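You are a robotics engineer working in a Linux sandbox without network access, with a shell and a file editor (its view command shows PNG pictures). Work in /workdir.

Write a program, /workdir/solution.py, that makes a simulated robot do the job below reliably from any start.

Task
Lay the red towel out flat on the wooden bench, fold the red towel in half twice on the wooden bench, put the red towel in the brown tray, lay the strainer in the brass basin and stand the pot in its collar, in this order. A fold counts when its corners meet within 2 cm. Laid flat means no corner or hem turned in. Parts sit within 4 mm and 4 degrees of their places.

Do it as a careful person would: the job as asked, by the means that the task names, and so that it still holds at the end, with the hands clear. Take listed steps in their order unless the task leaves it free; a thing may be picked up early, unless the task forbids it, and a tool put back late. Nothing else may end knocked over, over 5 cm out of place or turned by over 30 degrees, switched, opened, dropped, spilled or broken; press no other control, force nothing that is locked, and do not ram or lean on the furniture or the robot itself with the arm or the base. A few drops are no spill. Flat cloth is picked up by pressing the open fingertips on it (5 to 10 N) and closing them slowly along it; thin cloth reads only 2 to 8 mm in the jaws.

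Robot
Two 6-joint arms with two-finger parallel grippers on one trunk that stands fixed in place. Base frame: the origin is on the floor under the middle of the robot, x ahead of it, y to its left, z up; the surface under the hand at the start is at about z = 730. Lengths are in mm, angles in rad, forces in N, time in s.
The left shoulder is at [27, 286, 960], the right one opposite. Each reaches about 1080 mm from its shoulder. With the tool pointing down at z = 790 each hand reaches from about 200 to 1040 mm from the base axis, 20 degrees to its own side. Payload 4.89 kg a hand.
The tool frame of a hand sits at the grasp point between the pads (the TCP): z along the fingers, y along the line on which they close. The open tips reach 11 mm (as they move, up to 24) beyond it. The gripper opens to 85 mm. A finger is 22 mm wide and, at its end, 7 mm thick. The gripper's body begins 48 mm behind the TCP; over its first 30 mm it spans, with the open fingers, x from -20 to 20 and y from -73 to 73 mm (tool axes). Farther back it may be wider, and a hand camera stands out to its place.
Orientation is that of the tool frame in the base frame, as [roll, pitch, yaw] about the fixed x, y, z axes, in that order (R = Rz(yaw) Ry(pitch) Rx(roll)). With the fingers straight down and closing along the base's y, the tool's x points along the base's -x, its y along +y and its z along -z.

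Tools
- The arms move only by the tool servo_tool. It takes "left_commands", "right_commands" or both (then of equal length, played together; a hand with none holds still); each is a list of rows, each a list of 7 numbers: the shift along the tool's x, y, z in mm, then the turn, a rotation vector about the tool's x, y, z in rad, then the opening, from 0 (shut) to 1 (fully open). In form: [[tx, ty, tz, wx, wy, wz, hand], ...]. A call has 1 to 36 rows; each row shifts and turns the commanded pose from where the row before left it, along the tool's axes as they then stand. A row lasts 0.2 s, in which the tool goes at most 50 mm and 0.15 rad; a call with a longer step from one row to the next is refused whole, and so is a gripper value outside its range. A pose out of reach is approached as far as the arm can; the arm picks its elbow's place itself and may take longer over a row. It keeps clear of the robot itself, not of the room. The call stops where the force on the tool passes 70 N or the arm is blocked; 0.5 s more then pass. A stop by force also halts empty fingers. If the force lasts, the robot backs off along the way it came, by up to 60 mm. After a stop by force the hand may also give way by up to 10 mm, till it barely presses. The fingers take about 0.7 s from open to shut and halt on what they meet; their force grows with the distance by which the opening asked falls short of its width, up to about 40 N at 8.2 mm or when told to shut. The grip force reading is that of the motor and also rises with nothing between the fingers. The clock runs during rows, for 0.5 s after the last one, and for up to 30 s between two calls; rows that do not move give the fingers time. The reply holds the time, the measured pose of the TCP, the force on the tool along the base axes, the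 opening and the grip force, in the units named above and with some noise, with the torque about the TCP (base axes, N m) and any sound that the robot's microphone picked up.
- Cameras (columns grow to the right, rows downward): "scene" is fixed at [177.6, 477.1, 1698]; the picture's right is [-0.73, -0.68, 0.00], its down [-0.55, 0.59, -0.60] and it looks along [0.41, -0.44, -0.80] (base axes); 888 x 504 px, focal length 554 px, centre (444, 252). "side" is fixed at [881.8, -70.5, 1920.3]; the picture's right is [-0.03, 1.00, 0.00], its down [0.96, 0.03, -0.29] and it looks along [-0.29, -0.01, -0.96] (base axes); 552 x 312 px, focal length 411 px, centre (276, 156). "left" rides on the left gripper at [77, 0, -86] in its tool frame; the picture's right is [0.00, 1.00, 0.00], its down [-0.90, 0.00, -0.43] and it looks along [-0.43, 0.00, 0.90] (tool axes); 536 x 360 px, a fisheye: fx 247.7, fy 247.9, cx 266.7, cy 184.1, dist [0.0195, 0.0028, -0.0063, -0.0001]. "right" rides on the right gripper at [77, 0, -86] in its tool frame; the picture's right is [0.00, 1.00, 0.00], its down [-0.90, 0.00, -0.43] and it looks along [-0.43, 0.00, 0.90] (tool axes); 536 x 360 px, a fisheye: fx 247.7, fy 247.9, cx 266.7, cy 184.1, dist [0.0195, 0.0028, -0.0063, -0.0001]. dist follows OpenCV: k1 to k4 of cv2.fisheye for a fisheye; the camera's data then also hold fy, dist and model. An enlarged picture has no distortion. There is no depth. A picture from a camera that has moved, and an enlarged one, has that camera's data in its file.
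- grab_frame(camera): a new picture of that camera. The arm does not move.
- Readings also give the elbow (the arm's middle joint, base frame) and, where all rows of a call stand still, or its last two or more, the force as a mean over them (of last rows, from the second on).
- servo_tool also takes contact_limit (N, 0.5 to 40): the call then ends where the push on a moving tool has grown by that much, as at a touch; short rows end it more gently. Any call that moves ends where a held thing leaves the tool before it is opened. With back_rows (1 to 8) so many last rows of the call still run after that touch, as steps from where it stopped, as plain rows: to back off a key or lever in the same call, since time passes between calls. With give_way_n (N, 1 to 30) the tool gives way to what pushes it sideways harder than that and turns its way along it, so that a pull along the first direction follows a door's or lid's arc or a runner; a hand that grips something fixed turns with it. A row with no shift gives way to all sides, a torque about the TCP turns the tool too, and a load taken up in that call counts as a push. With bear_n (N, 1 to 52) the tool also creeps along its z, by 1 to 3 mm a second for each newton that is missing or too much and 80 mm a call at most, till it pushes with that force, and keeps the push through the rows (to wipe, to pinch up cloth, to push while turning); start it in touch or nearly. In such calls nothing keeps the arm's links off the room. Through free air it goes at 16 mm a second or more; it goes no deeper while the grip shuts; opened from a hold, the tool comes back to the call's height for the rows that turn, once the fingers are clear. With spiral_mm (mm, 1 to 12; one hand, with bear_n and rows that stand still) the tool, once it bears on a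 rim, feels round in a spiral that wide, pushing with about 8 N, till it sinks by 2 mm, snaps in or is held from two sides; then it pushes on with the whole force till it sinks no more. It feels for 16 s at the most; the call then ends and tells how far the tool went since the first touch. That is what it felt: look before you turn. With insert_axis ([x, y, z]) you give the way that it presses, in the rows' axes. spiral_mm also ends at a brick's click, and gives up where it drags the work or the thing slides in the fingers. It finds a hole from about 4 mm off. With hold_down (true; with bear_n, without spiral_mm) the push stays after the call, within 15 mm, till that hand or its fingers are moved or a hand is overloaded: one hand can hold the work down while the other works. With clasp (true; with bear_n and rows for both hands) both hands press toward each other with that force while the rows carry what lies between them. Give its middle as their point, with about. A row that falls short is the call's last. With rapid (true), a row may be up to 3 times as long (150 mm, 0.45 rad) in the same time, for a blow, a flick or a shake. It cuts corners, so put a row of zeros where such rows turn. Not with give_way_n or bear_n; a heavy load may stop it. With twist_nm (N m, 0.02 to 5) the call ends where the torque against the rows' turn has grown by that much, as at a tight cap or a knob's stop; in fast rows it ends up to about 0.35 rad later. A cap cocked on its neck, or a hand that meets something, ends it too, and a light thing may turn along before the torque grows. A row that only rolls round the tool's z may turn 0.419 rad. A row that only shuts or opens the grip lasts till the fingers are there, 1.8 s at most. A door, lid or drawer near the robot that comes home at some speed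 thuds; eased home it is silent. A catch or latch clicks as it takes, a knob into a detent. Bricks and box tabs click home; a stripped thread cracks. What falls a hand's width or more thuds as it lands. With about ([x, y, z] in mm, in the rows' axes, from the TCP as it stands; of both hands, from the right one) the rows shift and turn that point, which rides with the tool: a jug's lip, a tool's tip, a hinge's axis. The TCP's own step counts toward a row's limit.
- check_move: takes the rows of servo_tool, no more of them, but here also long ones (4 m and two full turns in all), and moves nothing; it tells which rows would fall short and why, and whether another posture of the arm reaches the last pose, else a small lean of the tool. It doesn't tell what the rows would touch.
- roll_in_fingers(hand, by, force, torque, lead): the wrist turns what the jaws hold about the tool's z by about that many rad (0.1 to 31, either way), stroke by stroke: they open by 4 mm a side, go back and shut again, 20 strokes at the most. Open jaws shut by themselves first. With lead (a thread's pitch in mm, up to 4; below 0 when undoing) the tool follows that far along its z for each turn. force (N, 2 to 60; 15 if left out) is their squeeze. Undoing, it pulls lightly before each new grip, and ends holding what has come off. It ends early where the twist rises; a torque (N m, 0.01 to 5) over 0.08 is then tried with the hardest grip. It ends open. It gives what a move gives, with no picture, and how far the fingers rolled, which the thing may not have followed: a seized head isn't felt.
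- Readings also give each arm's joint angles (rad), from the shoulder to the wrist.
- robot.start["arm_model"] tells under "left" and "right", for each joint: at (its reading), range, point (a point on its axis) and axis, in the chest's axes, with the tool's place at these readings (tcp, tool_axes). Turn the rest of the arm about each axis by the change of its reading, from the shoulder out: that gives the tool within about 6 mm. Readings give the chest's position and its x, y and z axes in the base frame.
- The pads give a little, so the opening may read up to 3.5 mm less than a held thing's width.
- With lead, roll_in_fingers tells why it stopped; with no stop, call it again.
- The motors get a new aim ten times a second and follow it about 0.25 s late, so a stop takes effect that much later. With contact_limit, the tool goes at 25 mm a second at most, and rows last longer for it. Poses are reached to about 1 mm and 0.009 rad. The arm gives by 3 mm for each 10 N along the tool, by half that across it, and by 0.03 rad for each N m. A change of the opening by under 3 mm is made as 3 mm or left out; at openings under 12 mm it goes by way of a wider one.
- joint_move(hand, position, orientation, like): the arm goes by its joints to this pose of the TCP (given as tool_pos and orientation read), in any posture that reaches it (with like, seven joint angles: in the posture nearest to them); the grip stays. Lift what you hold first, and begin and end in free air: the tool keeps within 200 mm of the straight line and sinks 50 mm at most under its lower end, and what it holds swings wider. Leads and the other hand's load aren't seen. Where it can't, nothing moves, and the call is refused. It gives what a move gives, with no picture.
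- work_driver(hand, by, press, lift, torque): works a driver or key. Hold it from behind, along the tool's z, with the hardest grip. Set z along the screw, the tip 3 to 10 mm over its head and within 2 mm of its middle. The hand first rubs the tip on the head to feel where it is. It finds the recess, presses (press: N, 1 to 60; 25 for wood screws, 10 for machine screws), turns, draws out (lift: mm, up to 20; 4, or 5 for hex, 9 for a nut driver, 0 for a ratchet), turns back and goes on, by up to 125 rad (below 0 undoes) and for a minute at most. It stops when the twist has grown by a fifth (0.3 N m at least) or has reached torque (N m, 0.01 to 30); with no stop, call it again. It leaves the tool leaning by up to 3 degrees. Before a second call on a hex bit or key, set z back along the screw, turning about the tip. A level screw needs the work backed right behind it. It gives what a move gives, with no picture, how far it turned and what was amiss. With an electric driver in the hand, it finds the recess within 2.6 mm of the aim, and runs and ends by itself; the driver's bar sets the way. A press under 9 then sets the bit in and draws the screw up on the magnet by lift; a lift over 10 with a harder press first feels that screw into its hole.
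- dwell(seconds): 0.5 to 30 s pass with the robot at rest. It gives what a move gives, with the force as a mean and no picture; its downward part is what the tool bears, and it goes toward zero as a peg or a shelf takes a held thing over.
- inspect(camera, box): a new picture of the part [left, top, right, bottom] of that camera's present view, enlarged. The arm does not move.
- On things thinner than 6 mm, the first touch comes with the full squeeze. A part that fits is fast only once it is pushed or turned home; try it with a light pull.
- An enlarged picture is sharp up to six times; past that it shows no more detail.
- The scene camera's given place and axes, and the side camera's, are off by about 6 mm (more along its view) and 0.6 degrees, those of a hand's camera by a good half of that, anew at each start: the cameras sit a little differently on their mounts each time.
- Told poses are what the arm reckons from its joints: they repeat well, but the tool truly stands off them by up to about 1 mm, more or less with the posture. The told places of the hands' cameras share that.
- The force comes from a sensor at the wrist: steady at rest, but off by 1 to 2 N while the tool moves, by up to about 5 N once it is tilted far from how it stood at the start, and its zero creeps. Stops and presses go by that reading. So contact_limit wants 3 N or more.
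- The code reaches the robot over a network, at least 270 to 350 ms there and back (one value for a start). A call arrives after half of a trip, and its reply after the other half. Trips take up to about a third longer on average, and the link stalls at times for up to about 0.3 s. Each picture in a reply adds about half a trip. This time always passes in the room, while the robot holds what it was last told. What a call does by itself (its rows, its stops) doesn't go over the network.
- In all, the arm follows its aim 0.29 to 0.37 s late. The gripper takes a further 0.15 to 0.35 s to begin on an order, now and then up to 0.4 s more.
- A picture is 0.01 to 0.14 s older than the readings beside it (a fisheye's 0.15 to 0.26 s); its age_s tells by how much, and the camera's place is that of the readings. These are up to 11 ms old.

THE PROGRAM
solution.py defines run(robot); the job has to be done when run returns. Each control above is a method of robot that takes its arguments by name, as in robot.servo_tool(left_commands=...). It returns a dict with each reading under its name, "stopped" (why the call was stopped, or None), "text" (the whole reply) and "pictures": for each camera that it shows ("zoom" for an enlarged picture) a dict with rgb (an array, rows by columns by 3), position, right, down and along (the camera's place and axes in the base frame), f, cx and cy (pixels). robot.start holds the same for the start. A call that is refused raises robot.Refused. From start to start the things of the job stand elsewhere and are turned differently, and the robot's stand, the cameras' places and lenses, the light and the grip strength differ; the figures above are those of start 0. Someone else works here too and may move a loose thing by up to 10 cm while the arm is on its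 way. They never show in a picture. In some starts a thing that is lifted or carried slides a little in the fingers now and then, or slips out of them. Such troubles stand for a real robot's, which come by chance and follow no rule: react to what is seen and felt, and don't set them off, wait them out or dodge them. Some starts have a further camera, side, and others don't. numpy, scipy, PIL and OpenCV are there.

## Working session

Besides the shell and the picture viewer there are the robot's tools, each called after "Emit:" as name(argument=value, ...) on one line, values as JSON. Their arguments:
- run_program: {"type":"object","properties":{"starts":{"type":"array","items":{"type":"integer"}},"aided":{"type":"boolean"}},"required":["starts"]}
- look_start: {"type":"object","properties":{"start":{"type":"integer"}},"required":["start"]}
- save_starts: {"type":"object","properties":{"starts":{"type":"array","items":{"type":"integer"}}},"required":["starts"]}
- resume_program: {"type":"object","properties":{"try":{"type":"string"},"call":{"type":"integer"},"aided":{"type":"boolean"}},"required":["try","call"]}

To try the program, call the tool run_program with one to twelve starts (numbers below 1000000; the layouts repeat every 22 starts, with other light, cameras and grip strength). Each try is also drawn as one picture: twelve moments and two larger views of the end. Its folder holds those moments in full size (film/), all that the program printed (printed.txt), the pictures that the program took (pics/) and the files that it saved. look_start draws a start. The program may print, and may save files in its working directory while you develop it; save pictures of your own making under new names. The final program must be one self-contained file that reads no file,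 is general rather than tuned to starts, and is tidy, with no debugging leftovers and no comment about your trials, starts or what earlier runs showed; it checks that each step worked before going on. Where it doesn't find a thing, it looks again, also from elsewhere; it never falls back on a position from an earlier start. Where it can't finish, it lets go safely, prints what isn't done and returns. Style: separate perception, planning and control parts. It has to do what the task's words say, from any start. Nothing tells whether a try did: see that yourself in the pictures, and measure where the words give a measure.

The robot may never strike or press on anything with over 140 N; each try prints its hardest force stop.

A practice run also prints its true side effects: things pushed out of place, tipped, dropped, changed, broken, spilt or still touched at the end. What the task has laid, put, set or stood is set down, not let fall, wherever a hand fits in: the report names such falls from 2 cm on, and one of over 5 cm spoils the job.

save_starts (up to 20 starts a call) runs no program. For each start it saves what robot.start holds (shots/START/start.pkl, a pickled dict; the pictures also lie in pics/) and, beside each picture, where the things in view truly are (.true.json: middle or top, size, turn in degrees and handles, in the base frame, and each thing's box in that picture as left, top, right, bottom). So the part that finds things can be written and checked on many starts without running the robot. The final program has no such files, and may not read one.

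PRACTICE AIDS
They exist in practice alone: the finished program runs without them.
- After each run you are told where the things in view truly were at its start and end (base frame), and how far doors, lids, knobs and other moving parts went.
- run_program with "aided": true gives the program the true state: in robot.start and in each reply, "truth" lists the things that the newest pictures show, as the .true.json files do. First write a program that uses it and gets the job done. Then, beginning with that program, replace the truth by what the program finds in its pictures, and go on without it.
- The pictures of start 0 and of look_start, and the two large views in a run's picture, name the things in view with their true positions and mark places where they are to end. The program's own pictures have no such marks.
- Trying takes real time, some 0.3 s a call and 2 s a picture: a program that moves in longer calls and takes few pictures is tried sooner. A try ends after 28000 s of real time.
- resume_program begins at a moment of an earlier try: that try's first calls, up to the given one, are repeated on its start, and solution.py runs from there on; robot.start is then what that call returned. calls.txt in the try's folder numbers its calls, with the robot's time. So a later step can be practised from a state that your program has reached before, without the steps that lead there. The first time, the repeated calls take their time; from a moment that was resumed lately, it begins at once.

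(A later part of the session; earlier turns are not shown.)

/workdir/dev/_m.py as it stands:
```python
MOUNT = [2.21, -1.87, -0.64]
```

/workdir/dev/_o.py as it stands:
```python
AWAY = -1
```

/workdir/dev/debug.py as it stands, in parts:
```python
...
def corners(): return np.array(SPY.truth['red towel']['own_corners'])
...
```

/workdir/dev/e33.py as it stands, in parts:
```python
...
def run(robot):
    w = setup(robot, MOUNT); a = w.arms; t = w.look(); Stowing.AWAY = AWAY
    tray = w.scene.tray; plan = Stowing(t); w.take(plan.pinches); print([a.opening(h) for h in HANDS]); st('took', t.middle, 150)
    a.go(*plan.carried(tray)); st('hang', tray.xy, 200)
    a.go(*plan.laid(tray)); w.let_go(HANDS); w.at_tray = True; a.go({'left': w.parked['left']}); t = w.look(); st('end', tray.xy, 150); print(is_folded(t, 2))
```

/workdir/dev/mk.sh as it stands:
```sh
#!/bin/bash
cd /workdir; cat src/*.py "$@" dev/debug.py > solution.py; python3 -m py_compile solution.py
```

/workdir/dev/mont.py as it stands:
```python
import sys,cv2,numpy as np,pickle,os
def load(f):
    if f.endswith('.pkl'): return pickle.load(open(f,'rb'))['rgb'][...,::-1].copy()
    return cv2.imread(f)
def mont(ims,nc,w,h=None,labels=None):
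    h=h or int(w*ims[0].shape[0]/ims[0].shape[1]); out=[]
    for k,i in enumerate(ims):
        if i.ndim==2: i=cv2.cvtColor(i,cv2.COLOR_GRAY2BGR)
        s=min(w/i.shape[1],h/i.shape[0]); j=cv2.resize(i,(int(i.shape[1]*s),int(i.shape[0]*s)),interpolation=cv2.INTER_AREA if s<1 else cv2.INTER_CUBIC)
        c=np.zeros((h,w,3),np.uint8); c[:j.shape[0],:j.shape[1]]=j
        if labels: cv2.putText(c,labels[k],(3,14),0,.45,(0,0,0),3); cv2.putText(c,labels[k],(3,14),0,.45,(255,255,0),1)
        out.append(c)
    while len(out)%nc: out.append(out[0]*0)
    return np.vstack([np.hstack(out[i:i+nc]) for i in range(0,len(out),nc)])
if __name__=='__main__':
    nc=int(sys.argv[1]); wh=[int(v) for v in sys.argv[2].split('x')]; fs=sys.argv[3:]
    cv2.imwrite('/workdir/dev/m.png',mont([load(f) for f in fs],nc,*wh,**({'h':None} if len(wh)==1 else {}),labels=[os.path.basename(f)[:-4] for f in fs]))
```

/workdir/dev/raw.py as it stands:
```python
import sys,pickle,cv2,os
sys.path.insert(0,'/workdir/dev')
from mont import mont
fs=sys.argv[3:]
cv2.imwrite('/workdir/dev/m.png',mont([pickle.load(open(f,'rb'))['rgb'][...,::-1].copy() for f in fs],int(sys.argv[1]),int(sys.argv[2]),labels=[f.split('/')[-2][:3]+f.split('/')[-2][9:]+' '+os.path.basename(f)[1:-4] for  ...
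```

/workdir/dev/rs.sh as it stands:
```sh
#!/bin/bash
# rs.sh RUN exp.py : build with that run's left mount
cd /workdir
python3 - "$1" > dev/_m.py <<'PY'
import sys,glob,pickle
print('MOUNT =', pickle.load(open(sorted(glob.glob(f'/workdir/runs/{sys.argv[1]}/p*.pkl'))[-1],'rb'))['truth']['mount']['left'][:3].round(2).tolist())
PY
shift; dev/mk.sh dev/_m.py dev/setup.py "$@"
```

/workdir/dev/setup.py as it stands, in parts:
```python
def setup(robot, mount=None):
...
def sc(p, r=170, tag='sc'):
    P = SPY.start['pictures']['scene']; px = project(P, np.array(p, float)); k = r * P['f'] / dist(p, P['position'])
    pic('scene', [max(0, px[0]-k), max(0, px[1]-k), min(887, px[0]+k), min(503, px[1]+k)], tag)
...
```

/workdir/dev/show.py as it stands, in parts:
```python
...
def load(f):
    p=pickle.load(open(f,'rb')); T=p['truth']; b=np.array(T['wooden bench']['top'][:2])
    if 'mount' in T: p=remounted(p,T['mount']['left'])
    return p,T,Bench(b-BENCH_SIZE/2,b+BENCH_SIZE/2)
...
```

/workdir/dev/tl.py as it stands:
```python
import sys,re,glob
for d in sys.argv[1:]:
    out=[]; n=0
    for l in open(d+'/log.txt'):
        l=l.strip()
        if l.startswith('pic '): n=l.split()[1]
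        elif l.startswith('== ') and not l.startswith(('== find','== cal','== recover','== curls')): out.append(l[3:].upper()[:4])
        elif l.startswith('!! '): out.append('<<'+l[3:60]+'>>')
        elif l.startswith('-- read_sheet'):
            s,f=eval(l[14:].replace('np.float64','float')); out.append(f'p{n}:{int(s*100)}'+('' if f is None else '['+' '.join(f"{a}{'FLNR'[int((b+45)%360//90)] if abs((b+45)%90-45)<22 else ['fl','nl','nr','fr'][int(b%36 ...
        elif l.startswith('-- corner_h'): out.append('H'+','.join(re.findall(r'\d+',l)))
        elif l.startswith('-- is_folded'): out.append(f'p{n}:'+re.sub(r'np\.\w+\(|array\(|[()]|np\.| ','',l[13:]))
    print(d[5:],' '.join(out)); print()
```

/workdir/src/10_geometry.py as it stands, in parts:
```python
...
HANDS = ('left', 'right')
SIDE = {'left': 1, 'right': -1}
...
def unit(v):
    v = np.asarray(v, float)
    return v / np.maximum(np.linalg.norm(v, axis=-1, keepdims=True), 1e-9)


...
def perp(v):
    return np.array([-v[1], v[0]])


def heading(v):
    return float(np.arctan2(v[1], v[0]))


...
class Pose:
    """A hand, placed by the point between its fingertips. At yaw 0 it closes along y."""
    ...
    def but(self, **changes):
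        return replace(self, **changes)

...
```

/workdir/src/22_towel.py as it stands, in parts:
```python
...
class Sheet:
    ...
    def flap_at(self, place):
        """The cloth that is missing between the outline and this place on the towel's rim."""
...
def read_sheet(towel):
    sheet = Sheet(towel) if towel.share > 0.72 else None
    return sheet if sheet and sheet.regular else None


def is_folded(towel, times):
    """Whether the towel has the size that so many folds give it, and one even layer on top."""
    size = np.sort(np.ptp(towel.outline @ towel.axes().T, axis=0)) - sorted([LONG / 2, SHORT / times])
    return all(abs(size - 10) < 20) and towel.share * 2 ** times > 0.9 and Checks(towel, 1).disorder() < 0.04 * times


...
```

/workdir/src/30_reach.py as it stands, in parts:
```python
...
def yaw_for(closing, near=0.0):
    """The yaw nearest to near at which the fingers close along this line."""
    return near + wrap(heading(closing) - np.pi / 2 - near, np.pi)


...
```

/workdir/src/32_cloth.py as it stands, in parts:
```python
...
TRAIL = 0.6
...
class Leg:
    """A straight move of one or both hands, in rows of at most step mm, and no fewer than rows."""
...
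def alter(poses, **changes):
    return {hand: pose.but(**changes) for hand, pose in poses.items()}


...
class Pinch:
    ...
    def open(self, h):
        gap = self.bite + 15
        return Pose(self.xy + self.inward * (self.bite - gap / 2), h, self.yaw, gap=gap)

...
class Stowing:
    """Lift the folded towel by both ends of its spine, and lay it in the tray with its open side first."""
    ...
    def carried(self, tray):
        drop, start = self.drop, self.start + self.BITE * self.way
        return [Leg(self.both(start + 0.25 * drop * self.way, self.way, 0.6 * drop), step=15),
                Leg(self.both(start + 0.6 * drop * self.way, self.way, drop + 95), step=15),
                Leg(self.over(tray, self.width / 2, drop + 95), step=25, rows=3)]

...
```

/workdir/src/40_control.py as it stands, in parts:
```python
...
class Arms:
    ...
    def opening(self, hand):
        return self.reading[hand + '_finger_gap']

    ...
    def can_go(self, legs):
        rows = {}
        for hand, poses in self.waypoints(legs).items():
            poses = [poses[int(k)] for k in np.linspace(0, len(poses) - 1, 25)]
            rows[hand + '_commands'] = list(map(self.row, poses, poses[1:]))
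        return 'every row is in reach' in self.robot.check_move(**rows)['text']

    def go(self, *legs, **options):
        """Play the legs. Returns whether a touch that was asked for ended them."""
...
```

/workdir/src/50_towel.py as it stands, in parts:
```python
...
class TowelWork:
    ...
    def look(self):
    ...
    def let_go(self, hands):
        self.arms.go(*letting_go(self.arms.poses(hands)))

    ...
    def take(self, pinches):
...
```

```bash
cd /workdir && python3 - <<'E'
import pickle
for n in ('p014_stroke','p017_stroke','p018_stroke','p021_find_tray'):
    p=pickle.load(open(f'runs/048_start132/{n}.pkl','rb')); print(n,p['truth']['red towel'])
E
cat dev/setup.py; python3 dev/fl.py runs/048_*; python3 dev/tl.py runs/048_*
```

```text
p014_stroke {'name': 'red towel', 'centre': [584.0, 67.0, 732.0], 'corners': [[441.0, 256.0, 749.0], [440.0, -133.0, 733.0], [726.0, -138.0, 731.0], [725.0, 274.0, 739.0]], 'top_z': 749.0, 'own_corners': [[725.0, 274.0, 739.0], [726.0, -138.0, 731.0], [440.0, -133.0, 733.0], [441.0, 256.0, 749.0]], 'lies_open': 0.97}
p017_stroke {'name': 'red towel', 'centre': [588.0, -38.0, 733.0], 'corners': [[443.0, 67.0, 738.0], [439.0, -133.0, 731.0], [733.0, -134.0, 732.0], [736.0, 62.0, 744.0]], 'top_z': 747.0, 'own_corners': [[733.0, -134.0, 732.0], [729.0, -137.0, 731.0], [439.0, -133.0, 731.0], [456.0, -137.0, 734.0]], 'lies_open': 0.5}
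p018_stroke {'name': 'red towel', 'centre': [660.0, -39.0, 734.0], 'corners': [[577.0, -135.0, 736.0], [731.0, -140.0, 733.0], [736.0, 62.0, 740.0], [589.0, 69.0, 734.0]], 'top_z': 753.0, 'own_corners': [[731.0, -140.0, 733.0], [724.0, -140.0, 731.0], [716.0, -131.0, 753.0], [729.0, -133.0, 747.0]], 'lies_open': 0.27}
p021_find_tray {'name': 'red towel', 'centre': [462.0, -394.0, 751.0], 'corners': [[386.0, -315.0, 749.0], [407.0, -472.0, 743.0], [538.0, -443.0, 751.0], [513.0, -295.0, 765.0]], 'top_z': 780.0, 'own_corners': [[522.0, -442.0, 736.0], [476.0, -443.0, 736.0], [523.0, -463.0, 739.0], [523.0, -463.0, 737.0]], 'lies_open': 0.19}
def setup(robot, mount=None):
    T = SPY.truth
    if 'wooden bench' not in T: pic('left', None, 'cal')
    bx, by, _ = T['wooden bench']['top']; bench = Bench([bx, by]-BENCH_SIZE/2, [bx, by]+BENCH_SIZE/2)
    a = Arms(robot, bench); eyes = Eyes(robot, a); scene = Scene(a, eyes); scene.bench = bench
    t = T.get('brown tray', {'centre': [bx-270, by-250], 'yaw': -90}); scene.tray = Tray(np.array(t['centre'][:2]), np.radians(t['yaw']+90))
    scene.parts['basin'] = BASIN.put(np.array(T.get('brass basin', {'centre': [bx-40, by-180, 755]})['centre']), (0, 0))
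    if mount is not None: eyes.mount['left'][:3] = mount
    SPY.tag = 'look'
    return TowelWork(a, eyes, scene)
def sc(p, r=170, tag='sc'):
    P = SPY.start['pictures']['scene']; px = project(P, np.array(p, float)); k = r * P['f'] / dist(p, P['position'])
    pic('scene', [max(0, px[0]-k), max(0, px[1]-k), min(887, px[0]+k), min(503, px[1]+k)], tag)
def near(w, xy, yaw, hand='left', d=130, lean=.55):
    a = w.arms; P = Pose(np.zeros(2), 0, yaw, lean*direction(yaw))
    ray = P.axes() @ unit([-.12, 0, 1]); P = P.shifted(np.array([*xy, 735]) - (d+75)*ray - P.camera())
    a.go({hand: P.but(h=P.h+60)}, {hand: P}); SPY.tag = 'z'; return w.eyes.close_up(hand, circle(xy, 45, 5))
132 p17 True flat ['0.97', '749.0'] [1, 9, 19, 3] dir -1 L1=K1 far [4, -3, 1] near [17, 4, 3] basemove [[3, -1], [-1, 0]]
      p18 True [[7, 0, 2], [5, -7, 16], [-8, -9, 22]] planar 17 3d 27
      p21 False [[46, -1, 0], [47, 20, 1], [47, 20, 3]] planar 51 3d 51
133 p26 True flat ['0.99', '747.0'] [17, 10, 13, 11] dir -1 L1=K0 far [3, -5, -2] near [14, 24, -7] basemove [[3, 5], [-3, 9]]
      p27 False [[6, -6, -1], [11, 8, 5], [-136, -117, 13]] planar 193 3d 193
134 p20 True flat ['0.99', '742.0'] [1, 9, 1, 1] dir -1 L1=K2 far [7, -1, 6] near [14, 20, 13] basemove [[2, 0], [-2, -5]]
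      p21 True [[10, 0, 1], [5, 3, 5], [-152, -151, 14]] planar 221 3d 222
      p24 False [[-7, -340, -4], [-11, -336, -2], [-120, -137, 0]] planar 340 3d 340
135 p14 True flat ['0.98', '743.0'] [1, 1, 12, 1] dir -1 L1=K2 far [-4, 11, 12] near [9, 25, 0] basemove [[5, -9], [3, 2]]
      p15 False [[-1, 14, 9], [-2, 20, 17], [-145, -105, 7]] planar 190 3d 190
136 p21 True flat ['0.99', '746.0'] [3, 1, 1, 13] dir 1 L1=K1 far [1, 1, 16] near [14, 0, 16] basemove [[13, 4], [1, 9]]
      p22 True [[2, 0, 7], [0, 7, 6], [-16, -1, 10]] planar 18 3d 19
      p25 False [[3, 2, 11], [8, -9, 0], [7, 14, 5]] planar 23 3d 24
137 p20 False flat ['1.0', '745.0'] [3, 5, 15, 8] dir -1 L1=K2 far [-18, 4, 23] near [16, -23, 13] basemove [[6, 2], [8, 3]]
138 p22 True flat ['0.99', '748.0'] [3, 1, 18, 13] dir -1 L1=K3 far [8, -10, 10] near [23, -12, -8] basemove [[-2, -1], [-8, 1]]
      p23 True [[8, -7, 8], [-2, -18, 13], [-9, -2, 11]] planar 18 3d 22
      p26 False [[3, 9, 2], [7, 16, 0], [-7, 39, 8]] planar 39 3d 40
138 p37 True flat ['0.96', '743.0'] [4, 1, 13, 6] dir -1 L1=K3 far [10, -10, 13] near [7, 3, -2] basemove [[4, 3], [-4, -4]]
139 p33 True flat ['1.0', '745.0'] [1, 12, 1, 15] dir 1 L1=K3 far [6, 2, 5] near [10, 11, 11] basemove [[0, 12], [-1, 3]]
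140 p16 True flat ['1.0', '744.0'] [1, 7, 9, 12] dir -1 L1=K0 far [3, 12, 7] near [14, 24, -5] basemove [[4, -9], [-4, 5]]
      p17 False [[3, 13, 8], [3, 14, 13], [-167, -124, 9]] planar 219 3d 219
141 p29 True flat ['0.99', '745.0'] [15, 1, 7, 2] dir -1 L1=K1 far [1, 27, 4] near [10, 16, 23] basemove [[8, 1], [0, 13]]
      p30 False [[3, 26, 5], [-1, 29, 5], [-138, -103, 8]] planar 191 3d 191
142 p20 True flat ['0.98', '743.0'] [10, 2, 13, 13] dir -1 L1=K1 far [2, 16, -1] near [13, 5, -1] basemove [[18, -1], [7, 10]]
      p21 True [[2, 18, 0], [-2, 16, 10], [1, 17, 13]] planar 18 3d 21
      p24 False [[24, -4, -10], [7, 32, -9], [24, 48, 5]] planar 54 3d 54
143 p25 True flat ['0.99', '749.0'] [1, 13, 19, 3] dir -1 L1=K3 far [13, -10, 0] near [34, 14, -2] basemove [[-3, 16], [-6, -7]]
      p26 True [[11, 0, 6], [-15, 2, 8], [-9, -4, 16]] planar 26 3d 26
      p29 True [[-7, 28, 4], [37, 29, 3], [7, 65, 2]] planar 65 3d 65
048_start132 p7:20 TRAI p8:32 TRAI p9:41 SPRE p10:59 SPRE p11:100[19nl] STRO p12:100[] SPRE p13:99[16nl] STRO p14:99[] H2,9,0,1 FOLD STRO p17:1,True_,[302.,212.],0.509,0.004 FOLD STRO p18:2,True_,[157.,211.],0.266,0.013 STOW p21:2,False,[184.,198.],0.265,0.101 p21:26 TRAI <<trail a pose was out of reach>> p23:15 TRAI p24:39 SPRE p25:50 SPRE

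048_start133 p7:22 TRAI p8:39 TRAI p9:43 TRAI p10:61 SPRE p11:88[74N 72nl 51N 38N] STRO p12:94[61N 33N 16L 15N] STRO p13:101[9fl_] H9,0,0,3 FOLD <<fold stopped in row 12 (right hand): the held thing left >> p16:50 SPRE p17:88[69F_ 59F_ 53F_ 50F_] STRO p18:89[69F_ 57F_ 53F_ 47F_] SPRE p19:89[40R_ 40R_ 40R_ 40R_] STRO p20:90[50R_ 50R_ 49R_ 48R_] SPRE p21:91[55nr 52R 51R 51R] STRO p22:97[51nr 33nr 15R] STRO p23:102[] H2,0,6,1 FOLD STRO p26:1,True_,[310.,218.],0.525,0.005 FOLD STRO p27:2,False_,[161.,220.],0.268,0.242 p27:27 TRAI p28:53 SPRE

048_start134 p7:19 TRAI p8:40 SPRE p9:70 SPRE p10:81[84L_ 70L_ 70nl 12fl] STRO p11:78[85L_ 74fl 71L 8fl] SPRE p12:80[85L 67L 61fl 25nr] STRO p13:84[64L 52fl 47fl 12nl] SPRE p14:85[83L 63fl 36nl 35fl] STRO p15:92[66L 53fl 20fl] STRO p16:99[29L 12L] STRO p17:101[] H3,5,0,5 FOLD STRO p20:1,True_,[308.,215.],0.518,0.006 FOLD STRO p21:2,True_,[170.,216.],0.274,0.047 STOW p24:2,False,[325.,313.],0.456,0.317 p24:46 TRAI <<trail stopped in row 10 (right hand): the force on the to>> p25:47 TRAI p26:37 SPRE p27:52 SPRE

048_start135 p7:21 TRAI p8:54 TRAI p9:46 SPRE p10:63 SPRE p11:102[] H0,4,1,4 FOLD STRO p14:1,True_,[308.,224.],0.538,0.005 FOLD STRO p15:2,False_,[167.,230.],0.282,0.327 p15:28 TRAI p16:40 TRAI <<trail the cloth was not caught>> p17:40 TRAI p18:46 SPRE p19:76[96nr 94nl 45fl 31N] STRO p20:87[72N 67nl 40fl 30F] STRO p21:91[72N 60nl 27nl] STRO p22:94[53nl 20nl 13nl 10nl] STRO p23:95[47L_ 35L_ 32nl 20L_] SPRE p24:102[13nr 9fl_] STRO p25:102[10fl_] H3,0,11,11 STRO p28:102[32fl_] H4,0,11,14 SPRE

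048_start136 p9:22 TRAI p10:47 TRAI p11:52 SPRE p12:60 SPRE p13:98[16nl 12fr_ 7nl] STRO p14:99[12fr_] H0,4,6,0 SPRE p17:99[25nr] STRO p18:100[] H0,9,0,11 FOLD STRO p21:1,True_,[300.,213.],0.514,0.001 FOLD STRO p22:2,True_,[152.,218.],0.256,0.03 STOW p25:2,False,[191.,238.],0.324,0.034 p25:32 TRAI <<trail a pose was out of reach>> p26:32 TRAI <<trail a pose was out of reach>> p27:32 TRAI <<trail a pose was out of reach>> p28:32 TRAI <<trail a pose was out of reach>>

048_start137 p7:22 TRAI p8:28 SPRE p9:52 SPRE p10:91[26L 24nr] STRO p11:97[] SPRE p12:92[21nl 20N 15N 7N] STRO p13:94[19nl 7fr_] STRO p14:97[14nl] STRO p15:96[17nl] SPRE p16:96[20nr 15fl 13nl] STRO p17:97[] H4,7,1,0 FOLD STRO p20:1,False_,[296.,202.],0.458,0.046 p20:46 SPRE p21:46 SPRE p22:46 SPRE p23:49 SPRE p24:93[34F_ 22F_ 16nl 10F_] STRO p25:94[34F_ 22F_ 10F_] SPRE p26:94[26fl_ 23nr 7nl] STRO p27:97[24fl_ 14nr] STRO p28:97[24fl_ 13nr] SPRE

048_start138 p7:21 TRAI p8:38 TRAI p9:44 SPRE p10:98[16nr 15fl_] STRO p11:99[15fl_] H0,5,1,3 SPRE p14:97[27nl] STRO p15:98[8nl] STRO p16:98[8nl] H3,15,6,0 STRO p19:99[9nl] H3,10,6,0 FOLD STRO p22:1,True_,[303.,214.],0.506,0.018 FOLD STRO p23:2,True_,[158.,212.],0.263,0.043 STOW p26:2,False,[202.,217.],0.298,0.109 p26:30 TRAI p27:20 TRAI p28:46 SPRE p29:85[60N 58nr 39N 31N] STRO p30:96[16nl 11fr_ 9N 8fl_] STRO p31:97[11fr_ 9fl_ 8nl 8N] H0,1,22,0 STRO p34:97[8fl_ 8nl 8N 7N] H2,2,5,0 FOLD STRO p37:1,True_,[297.,209.],0.503,0.003 FOLD STRO

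048_start139 p7:24 TRAI p8:46 SPRE p9:68 SPRE p10:99[43nr 10N 8fl_] STRO p11:101[10nr] STRO p12:101[] H56,0,52,50 STRO p15:28 p16:28 TRAI p17:54 SPRE p18:81[43L 43fl 42fl 30F] STRO p19:79 p20:79 SPRE p21:100[15nr 11fl_ 7nl] STRO p22:101[12fl_] H3,5,7,0 SPRE p25:100[15nl] STRO p26:99[15L_ 12L_ 10L_ 8nl] H1,10,10,0 SPRE p29:101[17nr 10nl 8fl_] STRO p30:102[7fl_] H6,0,10,3 FOLD STRO <<stroke stopped in row 3 (left hand): the held thing left >> <<fold stopped in row 3 (left hand): the held thing left th>> p33:1,True_,[307.,216.],0.525,0.002 FOLD STRO

048_start140 p7:22 TRAI p8:51 SPRE <<spread the cloth was not caught>> p9:50 SPRE <<spread the cloth was not caught>> p10:50 TRAI p11:45 SPRE p12:46 SPRE p13:100[] H10,9,0,11 FOLD STRO p16:1,True_,[306.,230.],0.532,0.005 FOLD STRO p17:2,False,[190.,232.],0.284,0.289 p17:28 TRAI p18:32 TRAI p19:44 SPRE p20:52 SPRE

048_start141 p7:21 TRAI p8:35 TRAI p9:39 SPRE p10:81[110N 69N 37N 25fr] STRO p11:81[109N 72N 37N 27F_] SPRE p12:94[22nr 14nl 13N 12N] STRO p13:97[24N 21N 9R_ 8N] SPRE p14:101[36nr 8fl_] STRO p15:103[10nr 7fl_] STRO p16:104[10nr 8fl_] H15,9,3,0 STRO p19:104[12nr 8fl_] H5,7,1,0 SPRE p22:102[28nl 9fr] STRO p23:103[] H0,11,10,3 STRO p26:103[11nl] H0,5,10,3 FOLD STRO p29:1,True_,[305.,230.],0.552,0.004 FOLD STRO p30:2,False_,[163.,228.],0.285,0.192 p30:28 TRAI p31:26 TRAI p32:40 SPRE p33:55 SPRE

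048_start142 p7:23 TRAI p8:49 SPRE p9:57 TRAI p10:33 TRAI p11:49 SPRE p12:85[55nl 48nl 45fl_ 35L_] STRO p13:86[49fl_ 47L_ 45nl 35L_] SPRE p14:102[] H19,4,4,0 STRO p17:102[] H13,4,7,0 FOLD STRO p20:1,True_,[305.,217.],0.525,0.002 FOLD STRO p21:2,True_,[171.,230.],0.282,0.013 STOW p24:2,False,[183.,236.],0.308,0.055 p24:31 TRAI <<trail a pose was out of reach>> <<recover a pose was out of reach>>

048_start143 p7:20 TRAI p8:41 SPRE p9:68 SPRE p10:88[39L_ 38L_ 37L_ 36L_] SPRE p11:90[53nl 38L_ 38L_ 37L_] STRO p12:90[39L 39L_ 36L_ 36L_] STRO p13:91[38L_ 38L_ 38L 38L_] SPRE p14:90[34fl_ 30L_ 28L_ 28L_] STRO p15:90[39fl_ 31L_ 30L_ 28L_] SPRE p16:90[53nl 38L_ 38L_ 37L_] STRO p17:91[38L 38nl 37L 34L] SPRE p18:91[35fl_ 27L_ 25L_ 21nr] STRO p19:92[39fl_ 27L_ 25L_ 22L_] SPRE p20:91[52nl 38L 35L 27L] STRO p21:95[41nl 20nl] STRO p22:98[] H2,10,0,7 FOLD STRO p25:1,True_,[302.,207.],0.477,0.037 FOLD STRO p26:2,True_,[161.,209.],0.259,0.032 STOW p29:2,True_,[179.,227.],0.274,0.068
```

```bash
cd /workdir && cat > dev/e34.py <<'E'
@dataclass(frozen=True)
class Ridge:
    xy: np.ndarray
    yaw: float
    gap: float
    def open(self, h): return Pose(self.xy, h, self.yaw, gap=self.gap)
    def shut(self, h): return Pose(self.xy, h, self.yaw, gap=0.0)
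def st(tag, c, r=90, z=740):
    sc([*c[:2], z], r, tag); K = corners(); print(tag, K[1].astype(int), (K[[0, 3, 2]] - K[1]).astype(int).tolist(), SPY.truth['red towel']['top_z'])
def mv(P, by, h, lean=(0, 0)): return {k: p.but(xy=p.xy + by, h=h, lean=lean) for k, p in P.items()}
def lay(P, off, way, drop, drag, hend, lean=TRAIL):
    legs = [Leg(mv(P, off - (drop / 2 + drag + 15) * way, drop + 25), step=15)]
    for s in np.linspace(0, 1, 13)[1:]:
        a = s * np.pi / 2
        legs.append(Leg(mv(P, off + (drop * np.sin(a) - drop / 2 - drag * (1 - s)) * way, hend + (drop + 10 - hend) * np.cos(a), -lean * s * way), step=30))
    return legs
def run(robot):
    w = setup(robot, MOUNT); a = w.arms; t = w.look(); s = read_sheet(t); st('flat', t.middle, 260)
    ends = [s.flap_at(s.SIZE * [k, .5]).xy for k in (0, 1)]; print(ends, t.corners().mean(1))
    u = unit(ends[1] - ends[0]); way = perp(u)
    for order in (1, -1):
        R = {h: Ridge(xy, yaw_for(way, heading(d + [1.2, 0])), G1) for h, (xy, d) in zip(HANDS, [(ends[0] + 14 * u, u), (ends[1] - 14 * u, -u)][::order])}
        P = {h: r.shut(0) for h, r in R.items()}; legs = lay(P, 0, way, 200 - G1 / 2, 40, 10)
        if a.can_go([Leg(alter(P, h=110)), Leg(P), *legs]): break
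    w.take(R); print([a.opening(h) for h in HANDS]); st('took', t.middle, 260)
    a.go(Leg(mv(P, 0, 215), step=20)); st('hang', t.middle, 220, 830)
    a.go(*legs); st('laid', t.middle, 220); w.let_go(HANDS); t = w.look(); st('fold1', t.middle, 220); is_folded(t, 1)
    C = t.corners(); ends = C.mean(0)[::-1]; u = unit(ends[0] - ends[1]); way = perp(u); m = ends.mean(0)
    R = {h: Ridge(m + SIDE[h] * 86 * u, heading(-way) - SIDE[h] * np.pi / 2, G2) for h in HANDS}
    P = {h: r.shut(0) for h, r in R.items()}; legs = lay(P, 0, way, 150 - G2 / 2, 40, 15, 0.4)
    w.take(R); print([a.opening(h) for h in HANDS]); st('took', t.middle, 200)
    a.go(Leg(mv(P, 0, 160), step=20)); st('hang', t.middle, 180, 800)
    a.go(*legs); st('laid', t.middle, 160); w.let_go(HANDS); t = w.look(); st('fold2', t.middle, 160); is_folded(t, 2)
E
echo "G1, G2 = 44, 60" > dev/_o.py; dev/rs.sh 037_start129 dev/_o.py dev/e34.py
```

```text
(no output)
```

Emit:
resume_program(try="037_start129", call=112, aided=true)

```text
start 129: the program ran to its end; ended at 508 s after 31 calls; force stops 0; side effects: none; picture: runs/055_start129/film.png
truly, at the start (base frame, mm): red towel middle [622.0, 61.0, 751.0], its own corners [[717.0, 0.0, 731.0], [591.0, 72.0, 732.0], [570.0, -6.0, 731.0], [693.0, 124.0, 731.0]], 21% lying open; wooden bench top [678.0, -370.0, 730.0], turned 90.0 degrees; towel tray top [391.0, -663.0, 735.0], turned -91.0 degrees; brass basin middle [657.0, -512.0, 755.0], turned 160.0 degrees; brass strainer middle [628.0, -723.0, 744.0], turned -90.0 degrees; brass water pot middle [787.0, -681.0, 783.0], turned 135.0 degrees; brown tray middle [391.0, -663.0, 741.0], turned -91.0 degrees; reed mat middle [678.0, -635.0, 732.0], turned -90.0 degrees
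truly, at the end (base frame, mm): red towel middle [538.0, 24.0, 736.0], its own corners [[569.0, -82.0, 731.0], [592.0, -72.0, 733.0], [597.0, -78.0, 735.0], [600.0, -76.0, 736.0]], 26% lying open; wooden bench top [678.0, -370.0, 730.0], turned 90.0 degrees; towel tray top [391.0, -663.0, 735.0], turned -91.0 degrees; brass basin middle [657.0, -512.0, 755.0], turned 160.0 degrees; brass strainer middle [628.0, -723.0, 744.0], turned -90.0 degrees; brass water pot middle [787.0, -681.0, 783.0], turned 135.0 degrees; reed mat middle [678.0, -635.0, 732.0], turned -90.0 degrees; brown tray middle [391.0, -663.0, 741.0], turned -91.0 degrees
flat [431 212 750] [[-13, -400, -17], [273, -411, -14], [290, -7, -19]] 750.0
[array([419.98577614,  18.84694698]), array([716.7724387 ,   4.52514768])] [[424.11650483  17.21234249]
 [712.04030356   2.07690014]]
[2.5, 2.9]
took [430 195 750] [[-13, -365, -17], [275, -377, -14], [291, -4, -19]] 752.0
hang [424  38 761] [[1, -31, -6], [286, -29, -6], [289, -23, -4]] 959.0
laid [414 -64 731] [[4, -1, 4], [289, -21, 6], [295, -16, 2]] 756.0
fold1 [415 -64 731] [[3, -1, 5], [288, -21, 6], [294, -16, 2]] 744.0
[3.2, 4.0]
took [445 -67 731] [[5, -1, 5], [224, -17, 7], [227, -18, 3]] 766.0
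hang [566 -60 772] [[-18, -20, 17], [7, -15, 9], [7, -16, 5]] 917.0
laid [592 -71 733] [[-23, -11, -2], [8, -5, 3], [4, -6, 2]] 770.0
fold2 [592 -72 733] [[-23, -10, -2], [8, -4, 3], [5, -6, 2]] 756.0
```

```bash
cd /workdir; python3 dev/raw.py 4 420 runs/055_start129/p*{flat,took,hang,laid,fold1,fold2}.pkl; ls runs/055_start129
```

```text
calls.txt
film
film.png
log.txt
p001_look.pkl
p002_flat.pkl
p003_took.pkl
p004_hang.pkl
p005_laid.pkl
p006_laid.pkl
p007_fold1.pkl
p008_took.pkl
p009_hang.pkl
p010_laid.pkl
p011_laid.pkl
p012_fold2.pkl
pics
printed.txt
solution.py
```

View /workdir/dev/m.png

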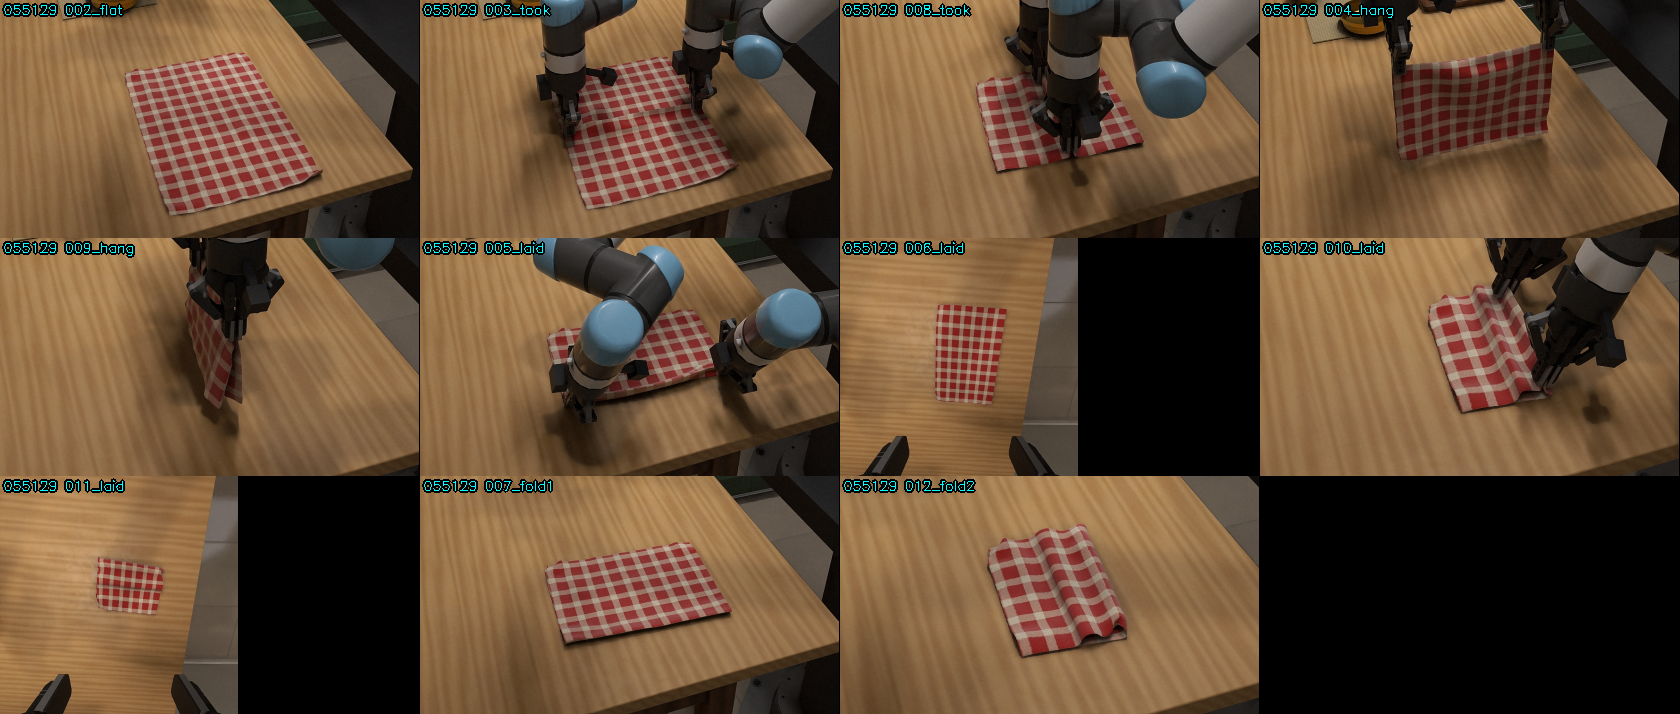

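```bash
cd /workdir && python3 dev/raw.py 2 800 runs/055_start129/p00{8,9}*.pkl runs/055_start129/p01{0,2}*.pkl; grep -v '^pic' runs/055_start129/log.txt | cut -c1-200 | tail -22
```

```text
  [6] t=435.3 l [646.3, 0.3, 405.4] F[0.5, -0.3, -0.5] g83.2 r [519.9, -470.6, 260.6] F[-0.3, -0.5, -0.3] g85.1 
-- read_sheet (np.float64(1.04), [])
check every row is in reach
  [17] t=441.7 l [434.1, 16.0, 131.5] F[-0.2, -0.1, -0.5] g44.5 r [703.6, 5.1, 134.7] F[-0.6, 0.0, 0.2] g44.8 
  [21] t=443.8 l [434.3, 18.8, 23.2] F[-0.3, -0.2, 1.9] g44.5 r [703.8, 5.2, 23.2] F[-0.7, -0.9, 4.1] g44.8 
  [57] t=454.3 l [433.4, 18.9, 32.0] F[0.3, 0.3, -0.6] g2.5 r [701.8, 5.6, 31.5] F[-0.7, -0.8, -0.2] g2.9 
  [72] t=458.0 l [435.2, 17.8, 238.8] F[0.3, -0.2, -0.9] g2.5 r [703.0, 5.9, 239.1] F[-0.4, -1.0, -0.3] g2.9 
  [98] t=464.0 l [438.6, 118.9, 30.1] F[-0.2, -0.5, 0.1] g2.5 r [706.4, 106.0, 32.4] F[-0.4, 0.5, 3.3] g2.9 
  [111] t=467.7 l [440.8, 158.9, 86.6] F[-0.9, -0.1, -0.5] g23.6 r [699.9, 137.9, 91.4] F[0.9, -0.3, -0.6] g23.6 
  [116] t=471.6 l [644.9, -1.9, 405.6] F[0.4, 0.1, -1.3] g85.1 r [519.0, -470.5, 260.1] F[-0.2, -0.6, 0.3] g85.1 
-- is_folded (1, np.True_, array([304., 230.]), np.float64(0.537), np.float64(0.001))
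  [124] t=476.8 l [575.5, 116.6, 129.9] F[0.3, -0.4, -0.5] g60.4 r [561.2, -56.9, 125.4] F[-0.3, -1.1, 0.3] g60.4 
  [127] t=478.9 l [575.8, 113.9, 20.6] F[-0.4, 0.2, 3.3] g60.4 r [561.6, -56.7, 21.1] F[-1.1, -1.0, 5.1] g60.4 
  [154] t=484.5 l [574.6, 114.8, 31.7] F[-0.1, -2.3, -0.6] g3.2 r [561.5, -55.9, 32.4] F[-0.3, 1.6, -0.2] g4.0 
  [171] t=487.5 l [575.8, 113.3, 184.0] F[-0.1, -1.0, -0.9] g3.2 r [562.0, -56.7, 184.6] F[-0.6, 0.3, -0.2] g4.0 
  [200] t=493.2 l [507.3, 120.5, 37.5] F[-0.9, -3.2, 0.8] g3.2 r [493.1, -51.0, 38.8] F[0.2, 2.5, 3.4] g4.0 
  [238] t=501.7 l [479.3, 123.1, 100.9] F[-0.3, -0.3, 0.1] g23.9 r [465.3, -49.7, 100.3] F[0.4, -0.8, -1.1] g23.9 
  [244] t=505.8 l [646.8, -0.2, 405.1] F[0.6, 0.5, -0.1] g85.1 r [519.9, -470.0, 261.9] F[-0.8, -0.6, 0.1] g85.1 
-- is_folded (2, False, array([159., 234.]), np.float64(0.272), np.float64(0.043))
```

View /workdir/dev/m.png

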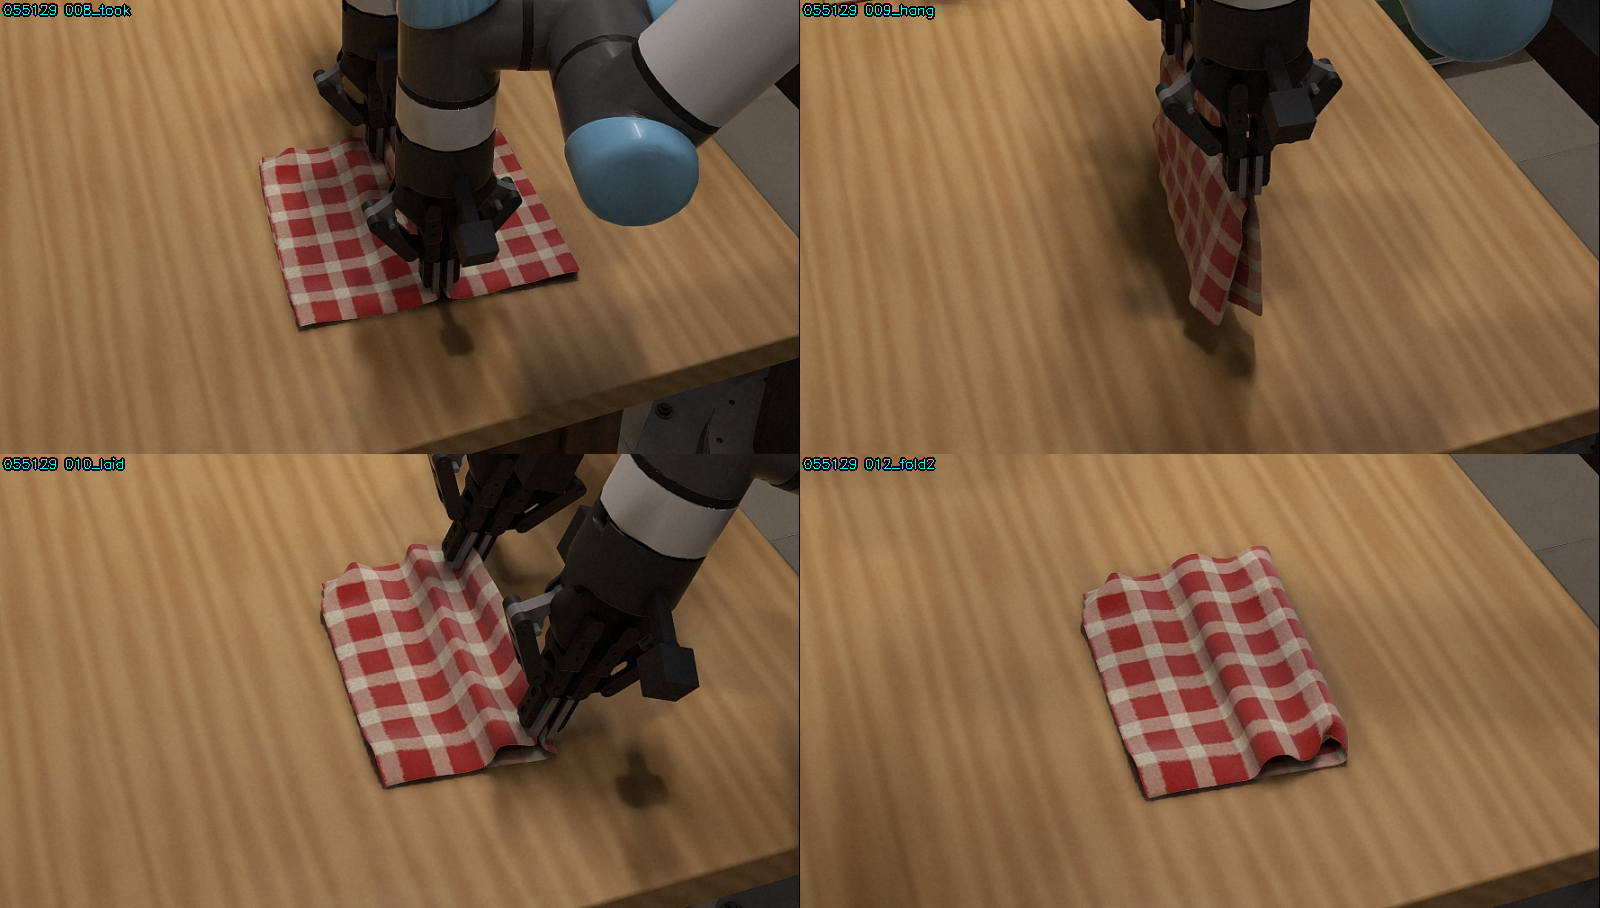

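```bash
cd /workdir && python3 - <<'E'
s=open('dev/e34.py').read()
a=s.index('def lay('); b=s.index('def run(')
s=s[:a]+'''def lay(P, off, way, drop, drag, hend, lean=TRAIL):
    return [Leg(mv(P, off + (x - drop / 2 - 12) * way, h, -lean * k * way), step=st_) for x, h, k, st_ in
            ((-drag - 35, drop + 30, 0, 20), (-drag, drop, .2, 12), (drop - 20, hend + 8, 1, 14), (drop, hend, 1, 10))]
'''+s[b:]
s=s.replace("m = ends.mean(0)","m = ends.mean(0) - SH * way").replace("lay(P, 0, way, 150 - G2 / 2, 40, 15, 0.4)","lay(P, -50 * way, way, 150 - G2 / 2 + SH, 40, 14, 0.7)")
s=s.replace("; st('took', t.middle, 260)","").replace("; st('hang', t.middle, 220, 830)","").replace(" st('laid', t.middle, 220);","").replace("; st('flat', t.middle, 260)","")
s+='''    tray = w.scene.tray; plan = Stowing(t); w.take(plan.pinches); print([a.opening(h) for h in HANDS]); st('took', t.middle, 150)
    a.go(*plan.carried(tray)); st('hang', tray.xy, 200, 830); d = plan.drop; o = partial(plan.over, tray)
    a.go(Leg(o(-30, d + 45), step=20), Leg(o(-25, d + 15), step=12), Leg(o(d - 10, 30), step=12), Leg(o(d + 12, 20), step=8)); st('laid', tray.xy, 170)
    w.let_go(HANDS); w.at_tray = True; a.go({'left': w.parked['left']}); t = w.look(); st('end', tray.xy, 170); is_folded(t, 2)
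'''
open('dev/e35.py','w').write(s)
E
echo "G1, G2, SH = 44, 60, 8" > dev/_o.py; dev/rs.sh 037_start129 dev/_o.py dev/e35.py
```

```text
(no output)
```

Emit:
resume_program(try="037_start129", call=112, aided=true)

```text
start 129: the program ran to its end; ended at 537 s after 35 calls; force stops 0; side effects: gamchha is still touched; picture: runs/056_start129/film.png
truly, at the start (base frame, mm): red towel middle [622.0, 61.0, 751.0], its own corners [[717.0, 0.0, 731.0], [591.0, 72.0, 732.0], [570.0, -6.0, 731.0], [693.0, 124.0, 731.0]], 21% lying open; wooden bench top [678.0, -370.0, 730.0], turned 90.0 degrees; towel tray top [391.0, -663.0, 735.0], turned -91.0 degrees; brass basin middle [657.0, -512.0, 755.0], turned 160.0 degrees; brass strainer middle [628.0, -723.0, 744.0], turned -90.0 degrees; brass water pot middle [787.0, -681.0, 783.0], turned 135.0 degrees; brown tray middle [391.0, -663.0, 741.0], turned -91.0 degrees; reed mat middle [678.0, -635.0, 732.0], turned -90.0 degrees
truly, at the end (base frame, mm): red towel middle [298.0, -636.0, 843.0], its own corners [[271.0, -716.0, 765.0], [295.0, -712.0, 760.0], [299.0, -713.0, 763.0], [294.0, -732.0, 794.0]], 7% lying open; wooden bench top [678.0, -370.0, 730.0], turned 90.0 degrees; towel tray top [391.0, -663.0, 735.0], turned -91.0 degrees; brass basin middle [657.0, -512.0, 755.0], turned 160.0 degrees; brass strainer middle [628.0, -723.0, 744.0], turned -90.0 degrees; brass water pot middle [787.0, -681.0, 783.0], turned 135.0 degrees; brown tray middle [391.0, -663.0, 741.0], turned -91.0 degrees; reed mat middle [678.0, -635.0, 732.0], turned -90.0 degrees
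[array([419.99487291,  18.47223104]), array([716.99254349,   4.41250954])] [[423.96394186  17.29860338]
 [712.08798422   2.1947215 ]]
[2.9, 2.9]
fold1 [432 -70 731] [[-13, -24, 13], [273, -38, 8], [277, -38, 3]] 744.0
[2.5, 7.2]
took [445 -71 731] [[-3, -21, 18], [239, -33, 8], [248, -32, 6]] 757.0
hang [591 -89 756] [[-26, -12, 7], [2, -17, 36], [6, -2, 3]] 908.0
laid [ 702 -106  745] [[-13, -7, -14], [-34, -6, -1], [-1, 4, 2]] 764.0
fold2 [ 702 -107  745] [[-13, -6, -14], [-33, -6, -1], [-1, 5, 2]] 756.0
[5.1, 9.7]
took [ 705 -109  744] [[-13, -6, -13], [-33, -4, 0], [-1, 5, 3]] 775.0
hang [ 397 -718  810] [[-23, -7, 5], [1, -18, 35], [3, 1, 3]] 952.0
EXC Trouble('a pose was out of reach')
```

```bash
cd /workdir; python3 dev/raw.py 3 600 runs/056_start129/p*{fold1,took,hang,fold2}.pkl; grep -v '^pic' runs/056_start129/log.txt | cut -c1-400 | tail -32 | grep -v '^  File\|^    '
```

```text
  [34] t=454.3 l [433.9, 17.8, 32.6] F[0.1, 0.2, -0.9] g2.9 r [702.4, 6.1, 31.4] F[-0.7, -0.6, 0.1] g2.9 
  [41] t=457.4 l [433.9, 18.0, 239.2] F[0.5, 0.0, -0.8] g2.9 r [702.8, 4.8, 239.0] F[-0.4, -0.2, 0.4] g2.9 
  [64] t=465.4 l [437.9, 107.8, 30.0] F[-0.5, -0.8, 0.0] g2.9 r [705.3, 94.1, 29.9] F[0.3, 0.6, 0.2] g2.9 
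  [70] t=468.1 l [439.7, 147.6, 87.1] F[-0.6, -0.2, -0.1] g24.3 r [700.6, 128.8, 89.5] F[0.3, 0.0, -0.5] g24.3 
  [72] t=472.9 l [645.7, 0.9, 406.0] F[0.5, 0.1, -1.0] g85.1 r [518.6, -469.2, 262.6] F[-0.5, 0.2, 0.3] g85.1 
-- is_folded (1, np.True_, array([301., 216.]), np.float64(0.528), np.float64(0.002))
  [79] t=478.8 l [583.2, 89.4, 129.0] F[0.3, 0.3, -0.1] g61.9 r [571.7, -83.5, 130.1] F[-0.3, -0.5, 0.0] g60.4 
  [84] t=481.8 l [580.5, 88.3, 20.6] F[0.5, 0.0, 3.1] g60.0 r [572.2, -83.0, 21.3] F[-0.7, -0.6, 4.4] g60.4 
  [105] t=487.4 l [581.5, 89.0, 32.0] F[0.0, -1.5, -0.6] g2.5 r [570.7, -82.7, 32.5] F[-1.1, 0.5, 0.3] g7.2 
  [118] t=490.5 l [581.3, 88.9, 183.7] F[0.5, -1.3, -0.6] g2.5 r [571.5, -82.5, 183.6] F[-0.1, 0.5, 0.3] g6.8 
  [153] t=498.4 l [564.3, 90.0, 32.6] F[-0.7, -1.2, 1.0] g2.5 r [554.5, -82.1, 32.7] F[0.7, 1.3, -1.3] g6.5 
  [172] t=506.4 l [518.7, 92.7, 85.6] F[-1.1, -0.4, 0.7] g23.9 r [509.6, -79.7, 85.8] F[0.2, -0.2, -1.7] g23.6 
  [176] t=511.8 l [646.2, 2.4, 406.1] F[-0.1, -0.5, -0.6] g85.1 r [520.0, -469.0, 259.9] F[-0.5, 0.0, 0.6] g85.1 
-- is_folded (2, np.True_, array([163., 220.]), np.float64(0.269), np.float64(0.031))
  [182] t=517.5 l [589.1, 76.2, 126.0] F[0.3, -0.2, 0.1] g71.2 r [567.0, -94.3, 125.0] F[-0.2, -1.2, 0.4] g70.5 
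  [185] t=519.7 l [589.4, 76.5, 18.1] F[0.3, 0.7, 5.4] g71.6 r [569.7, -94.6, 18.9] F[-0.3, -1.5, 6.6] g71.2 
  [202] t=523.6 l [623.2, 72.4, 32.3] F[0.1, -1.3, -0.7] g5.1 r [602.0, -98.1, 32.6] F[-0.3, 0.7, -0.5] g9.7 
  [237] t=532.3 l [451.8, -416.9, 204.8] F[0.1, -6.7, -1.6] g5.1 r [453.8, -597.5, 209.2] F[-0.8, 6.3, 1.3] g9.7 
  [244] t=534.4 l [389.8, -548.4, 202.3] F[0.3, -10.0, -0.8] g5.1 r [397.6, -732.2, 209.3] F[-0.9, 9.3, 2.1] g9.7 
  [254] t=537.1 l [310.1, -547.9, 162.9] F[-0.4, -9.2, -1.9] g5.1 r [293.7, -731.8, 158.6] F[0.4, 8.6, 2.6] g9.7 left hand out of reach, approached as far as the arm can: row 6 (row 6: the arm would meet the other arm; short by 18.0 mm and 0.035 rad)
   joints [1.089, 1.23, 0.0, 0.461, 2.119, 1.178, -0.503] [-1.108, 0.038, 0.0, 2.229, 2.126, 1.838, -2.644]
Traceback (most recent call last):
<run_path>.Trouble: a pose was out of reach
```

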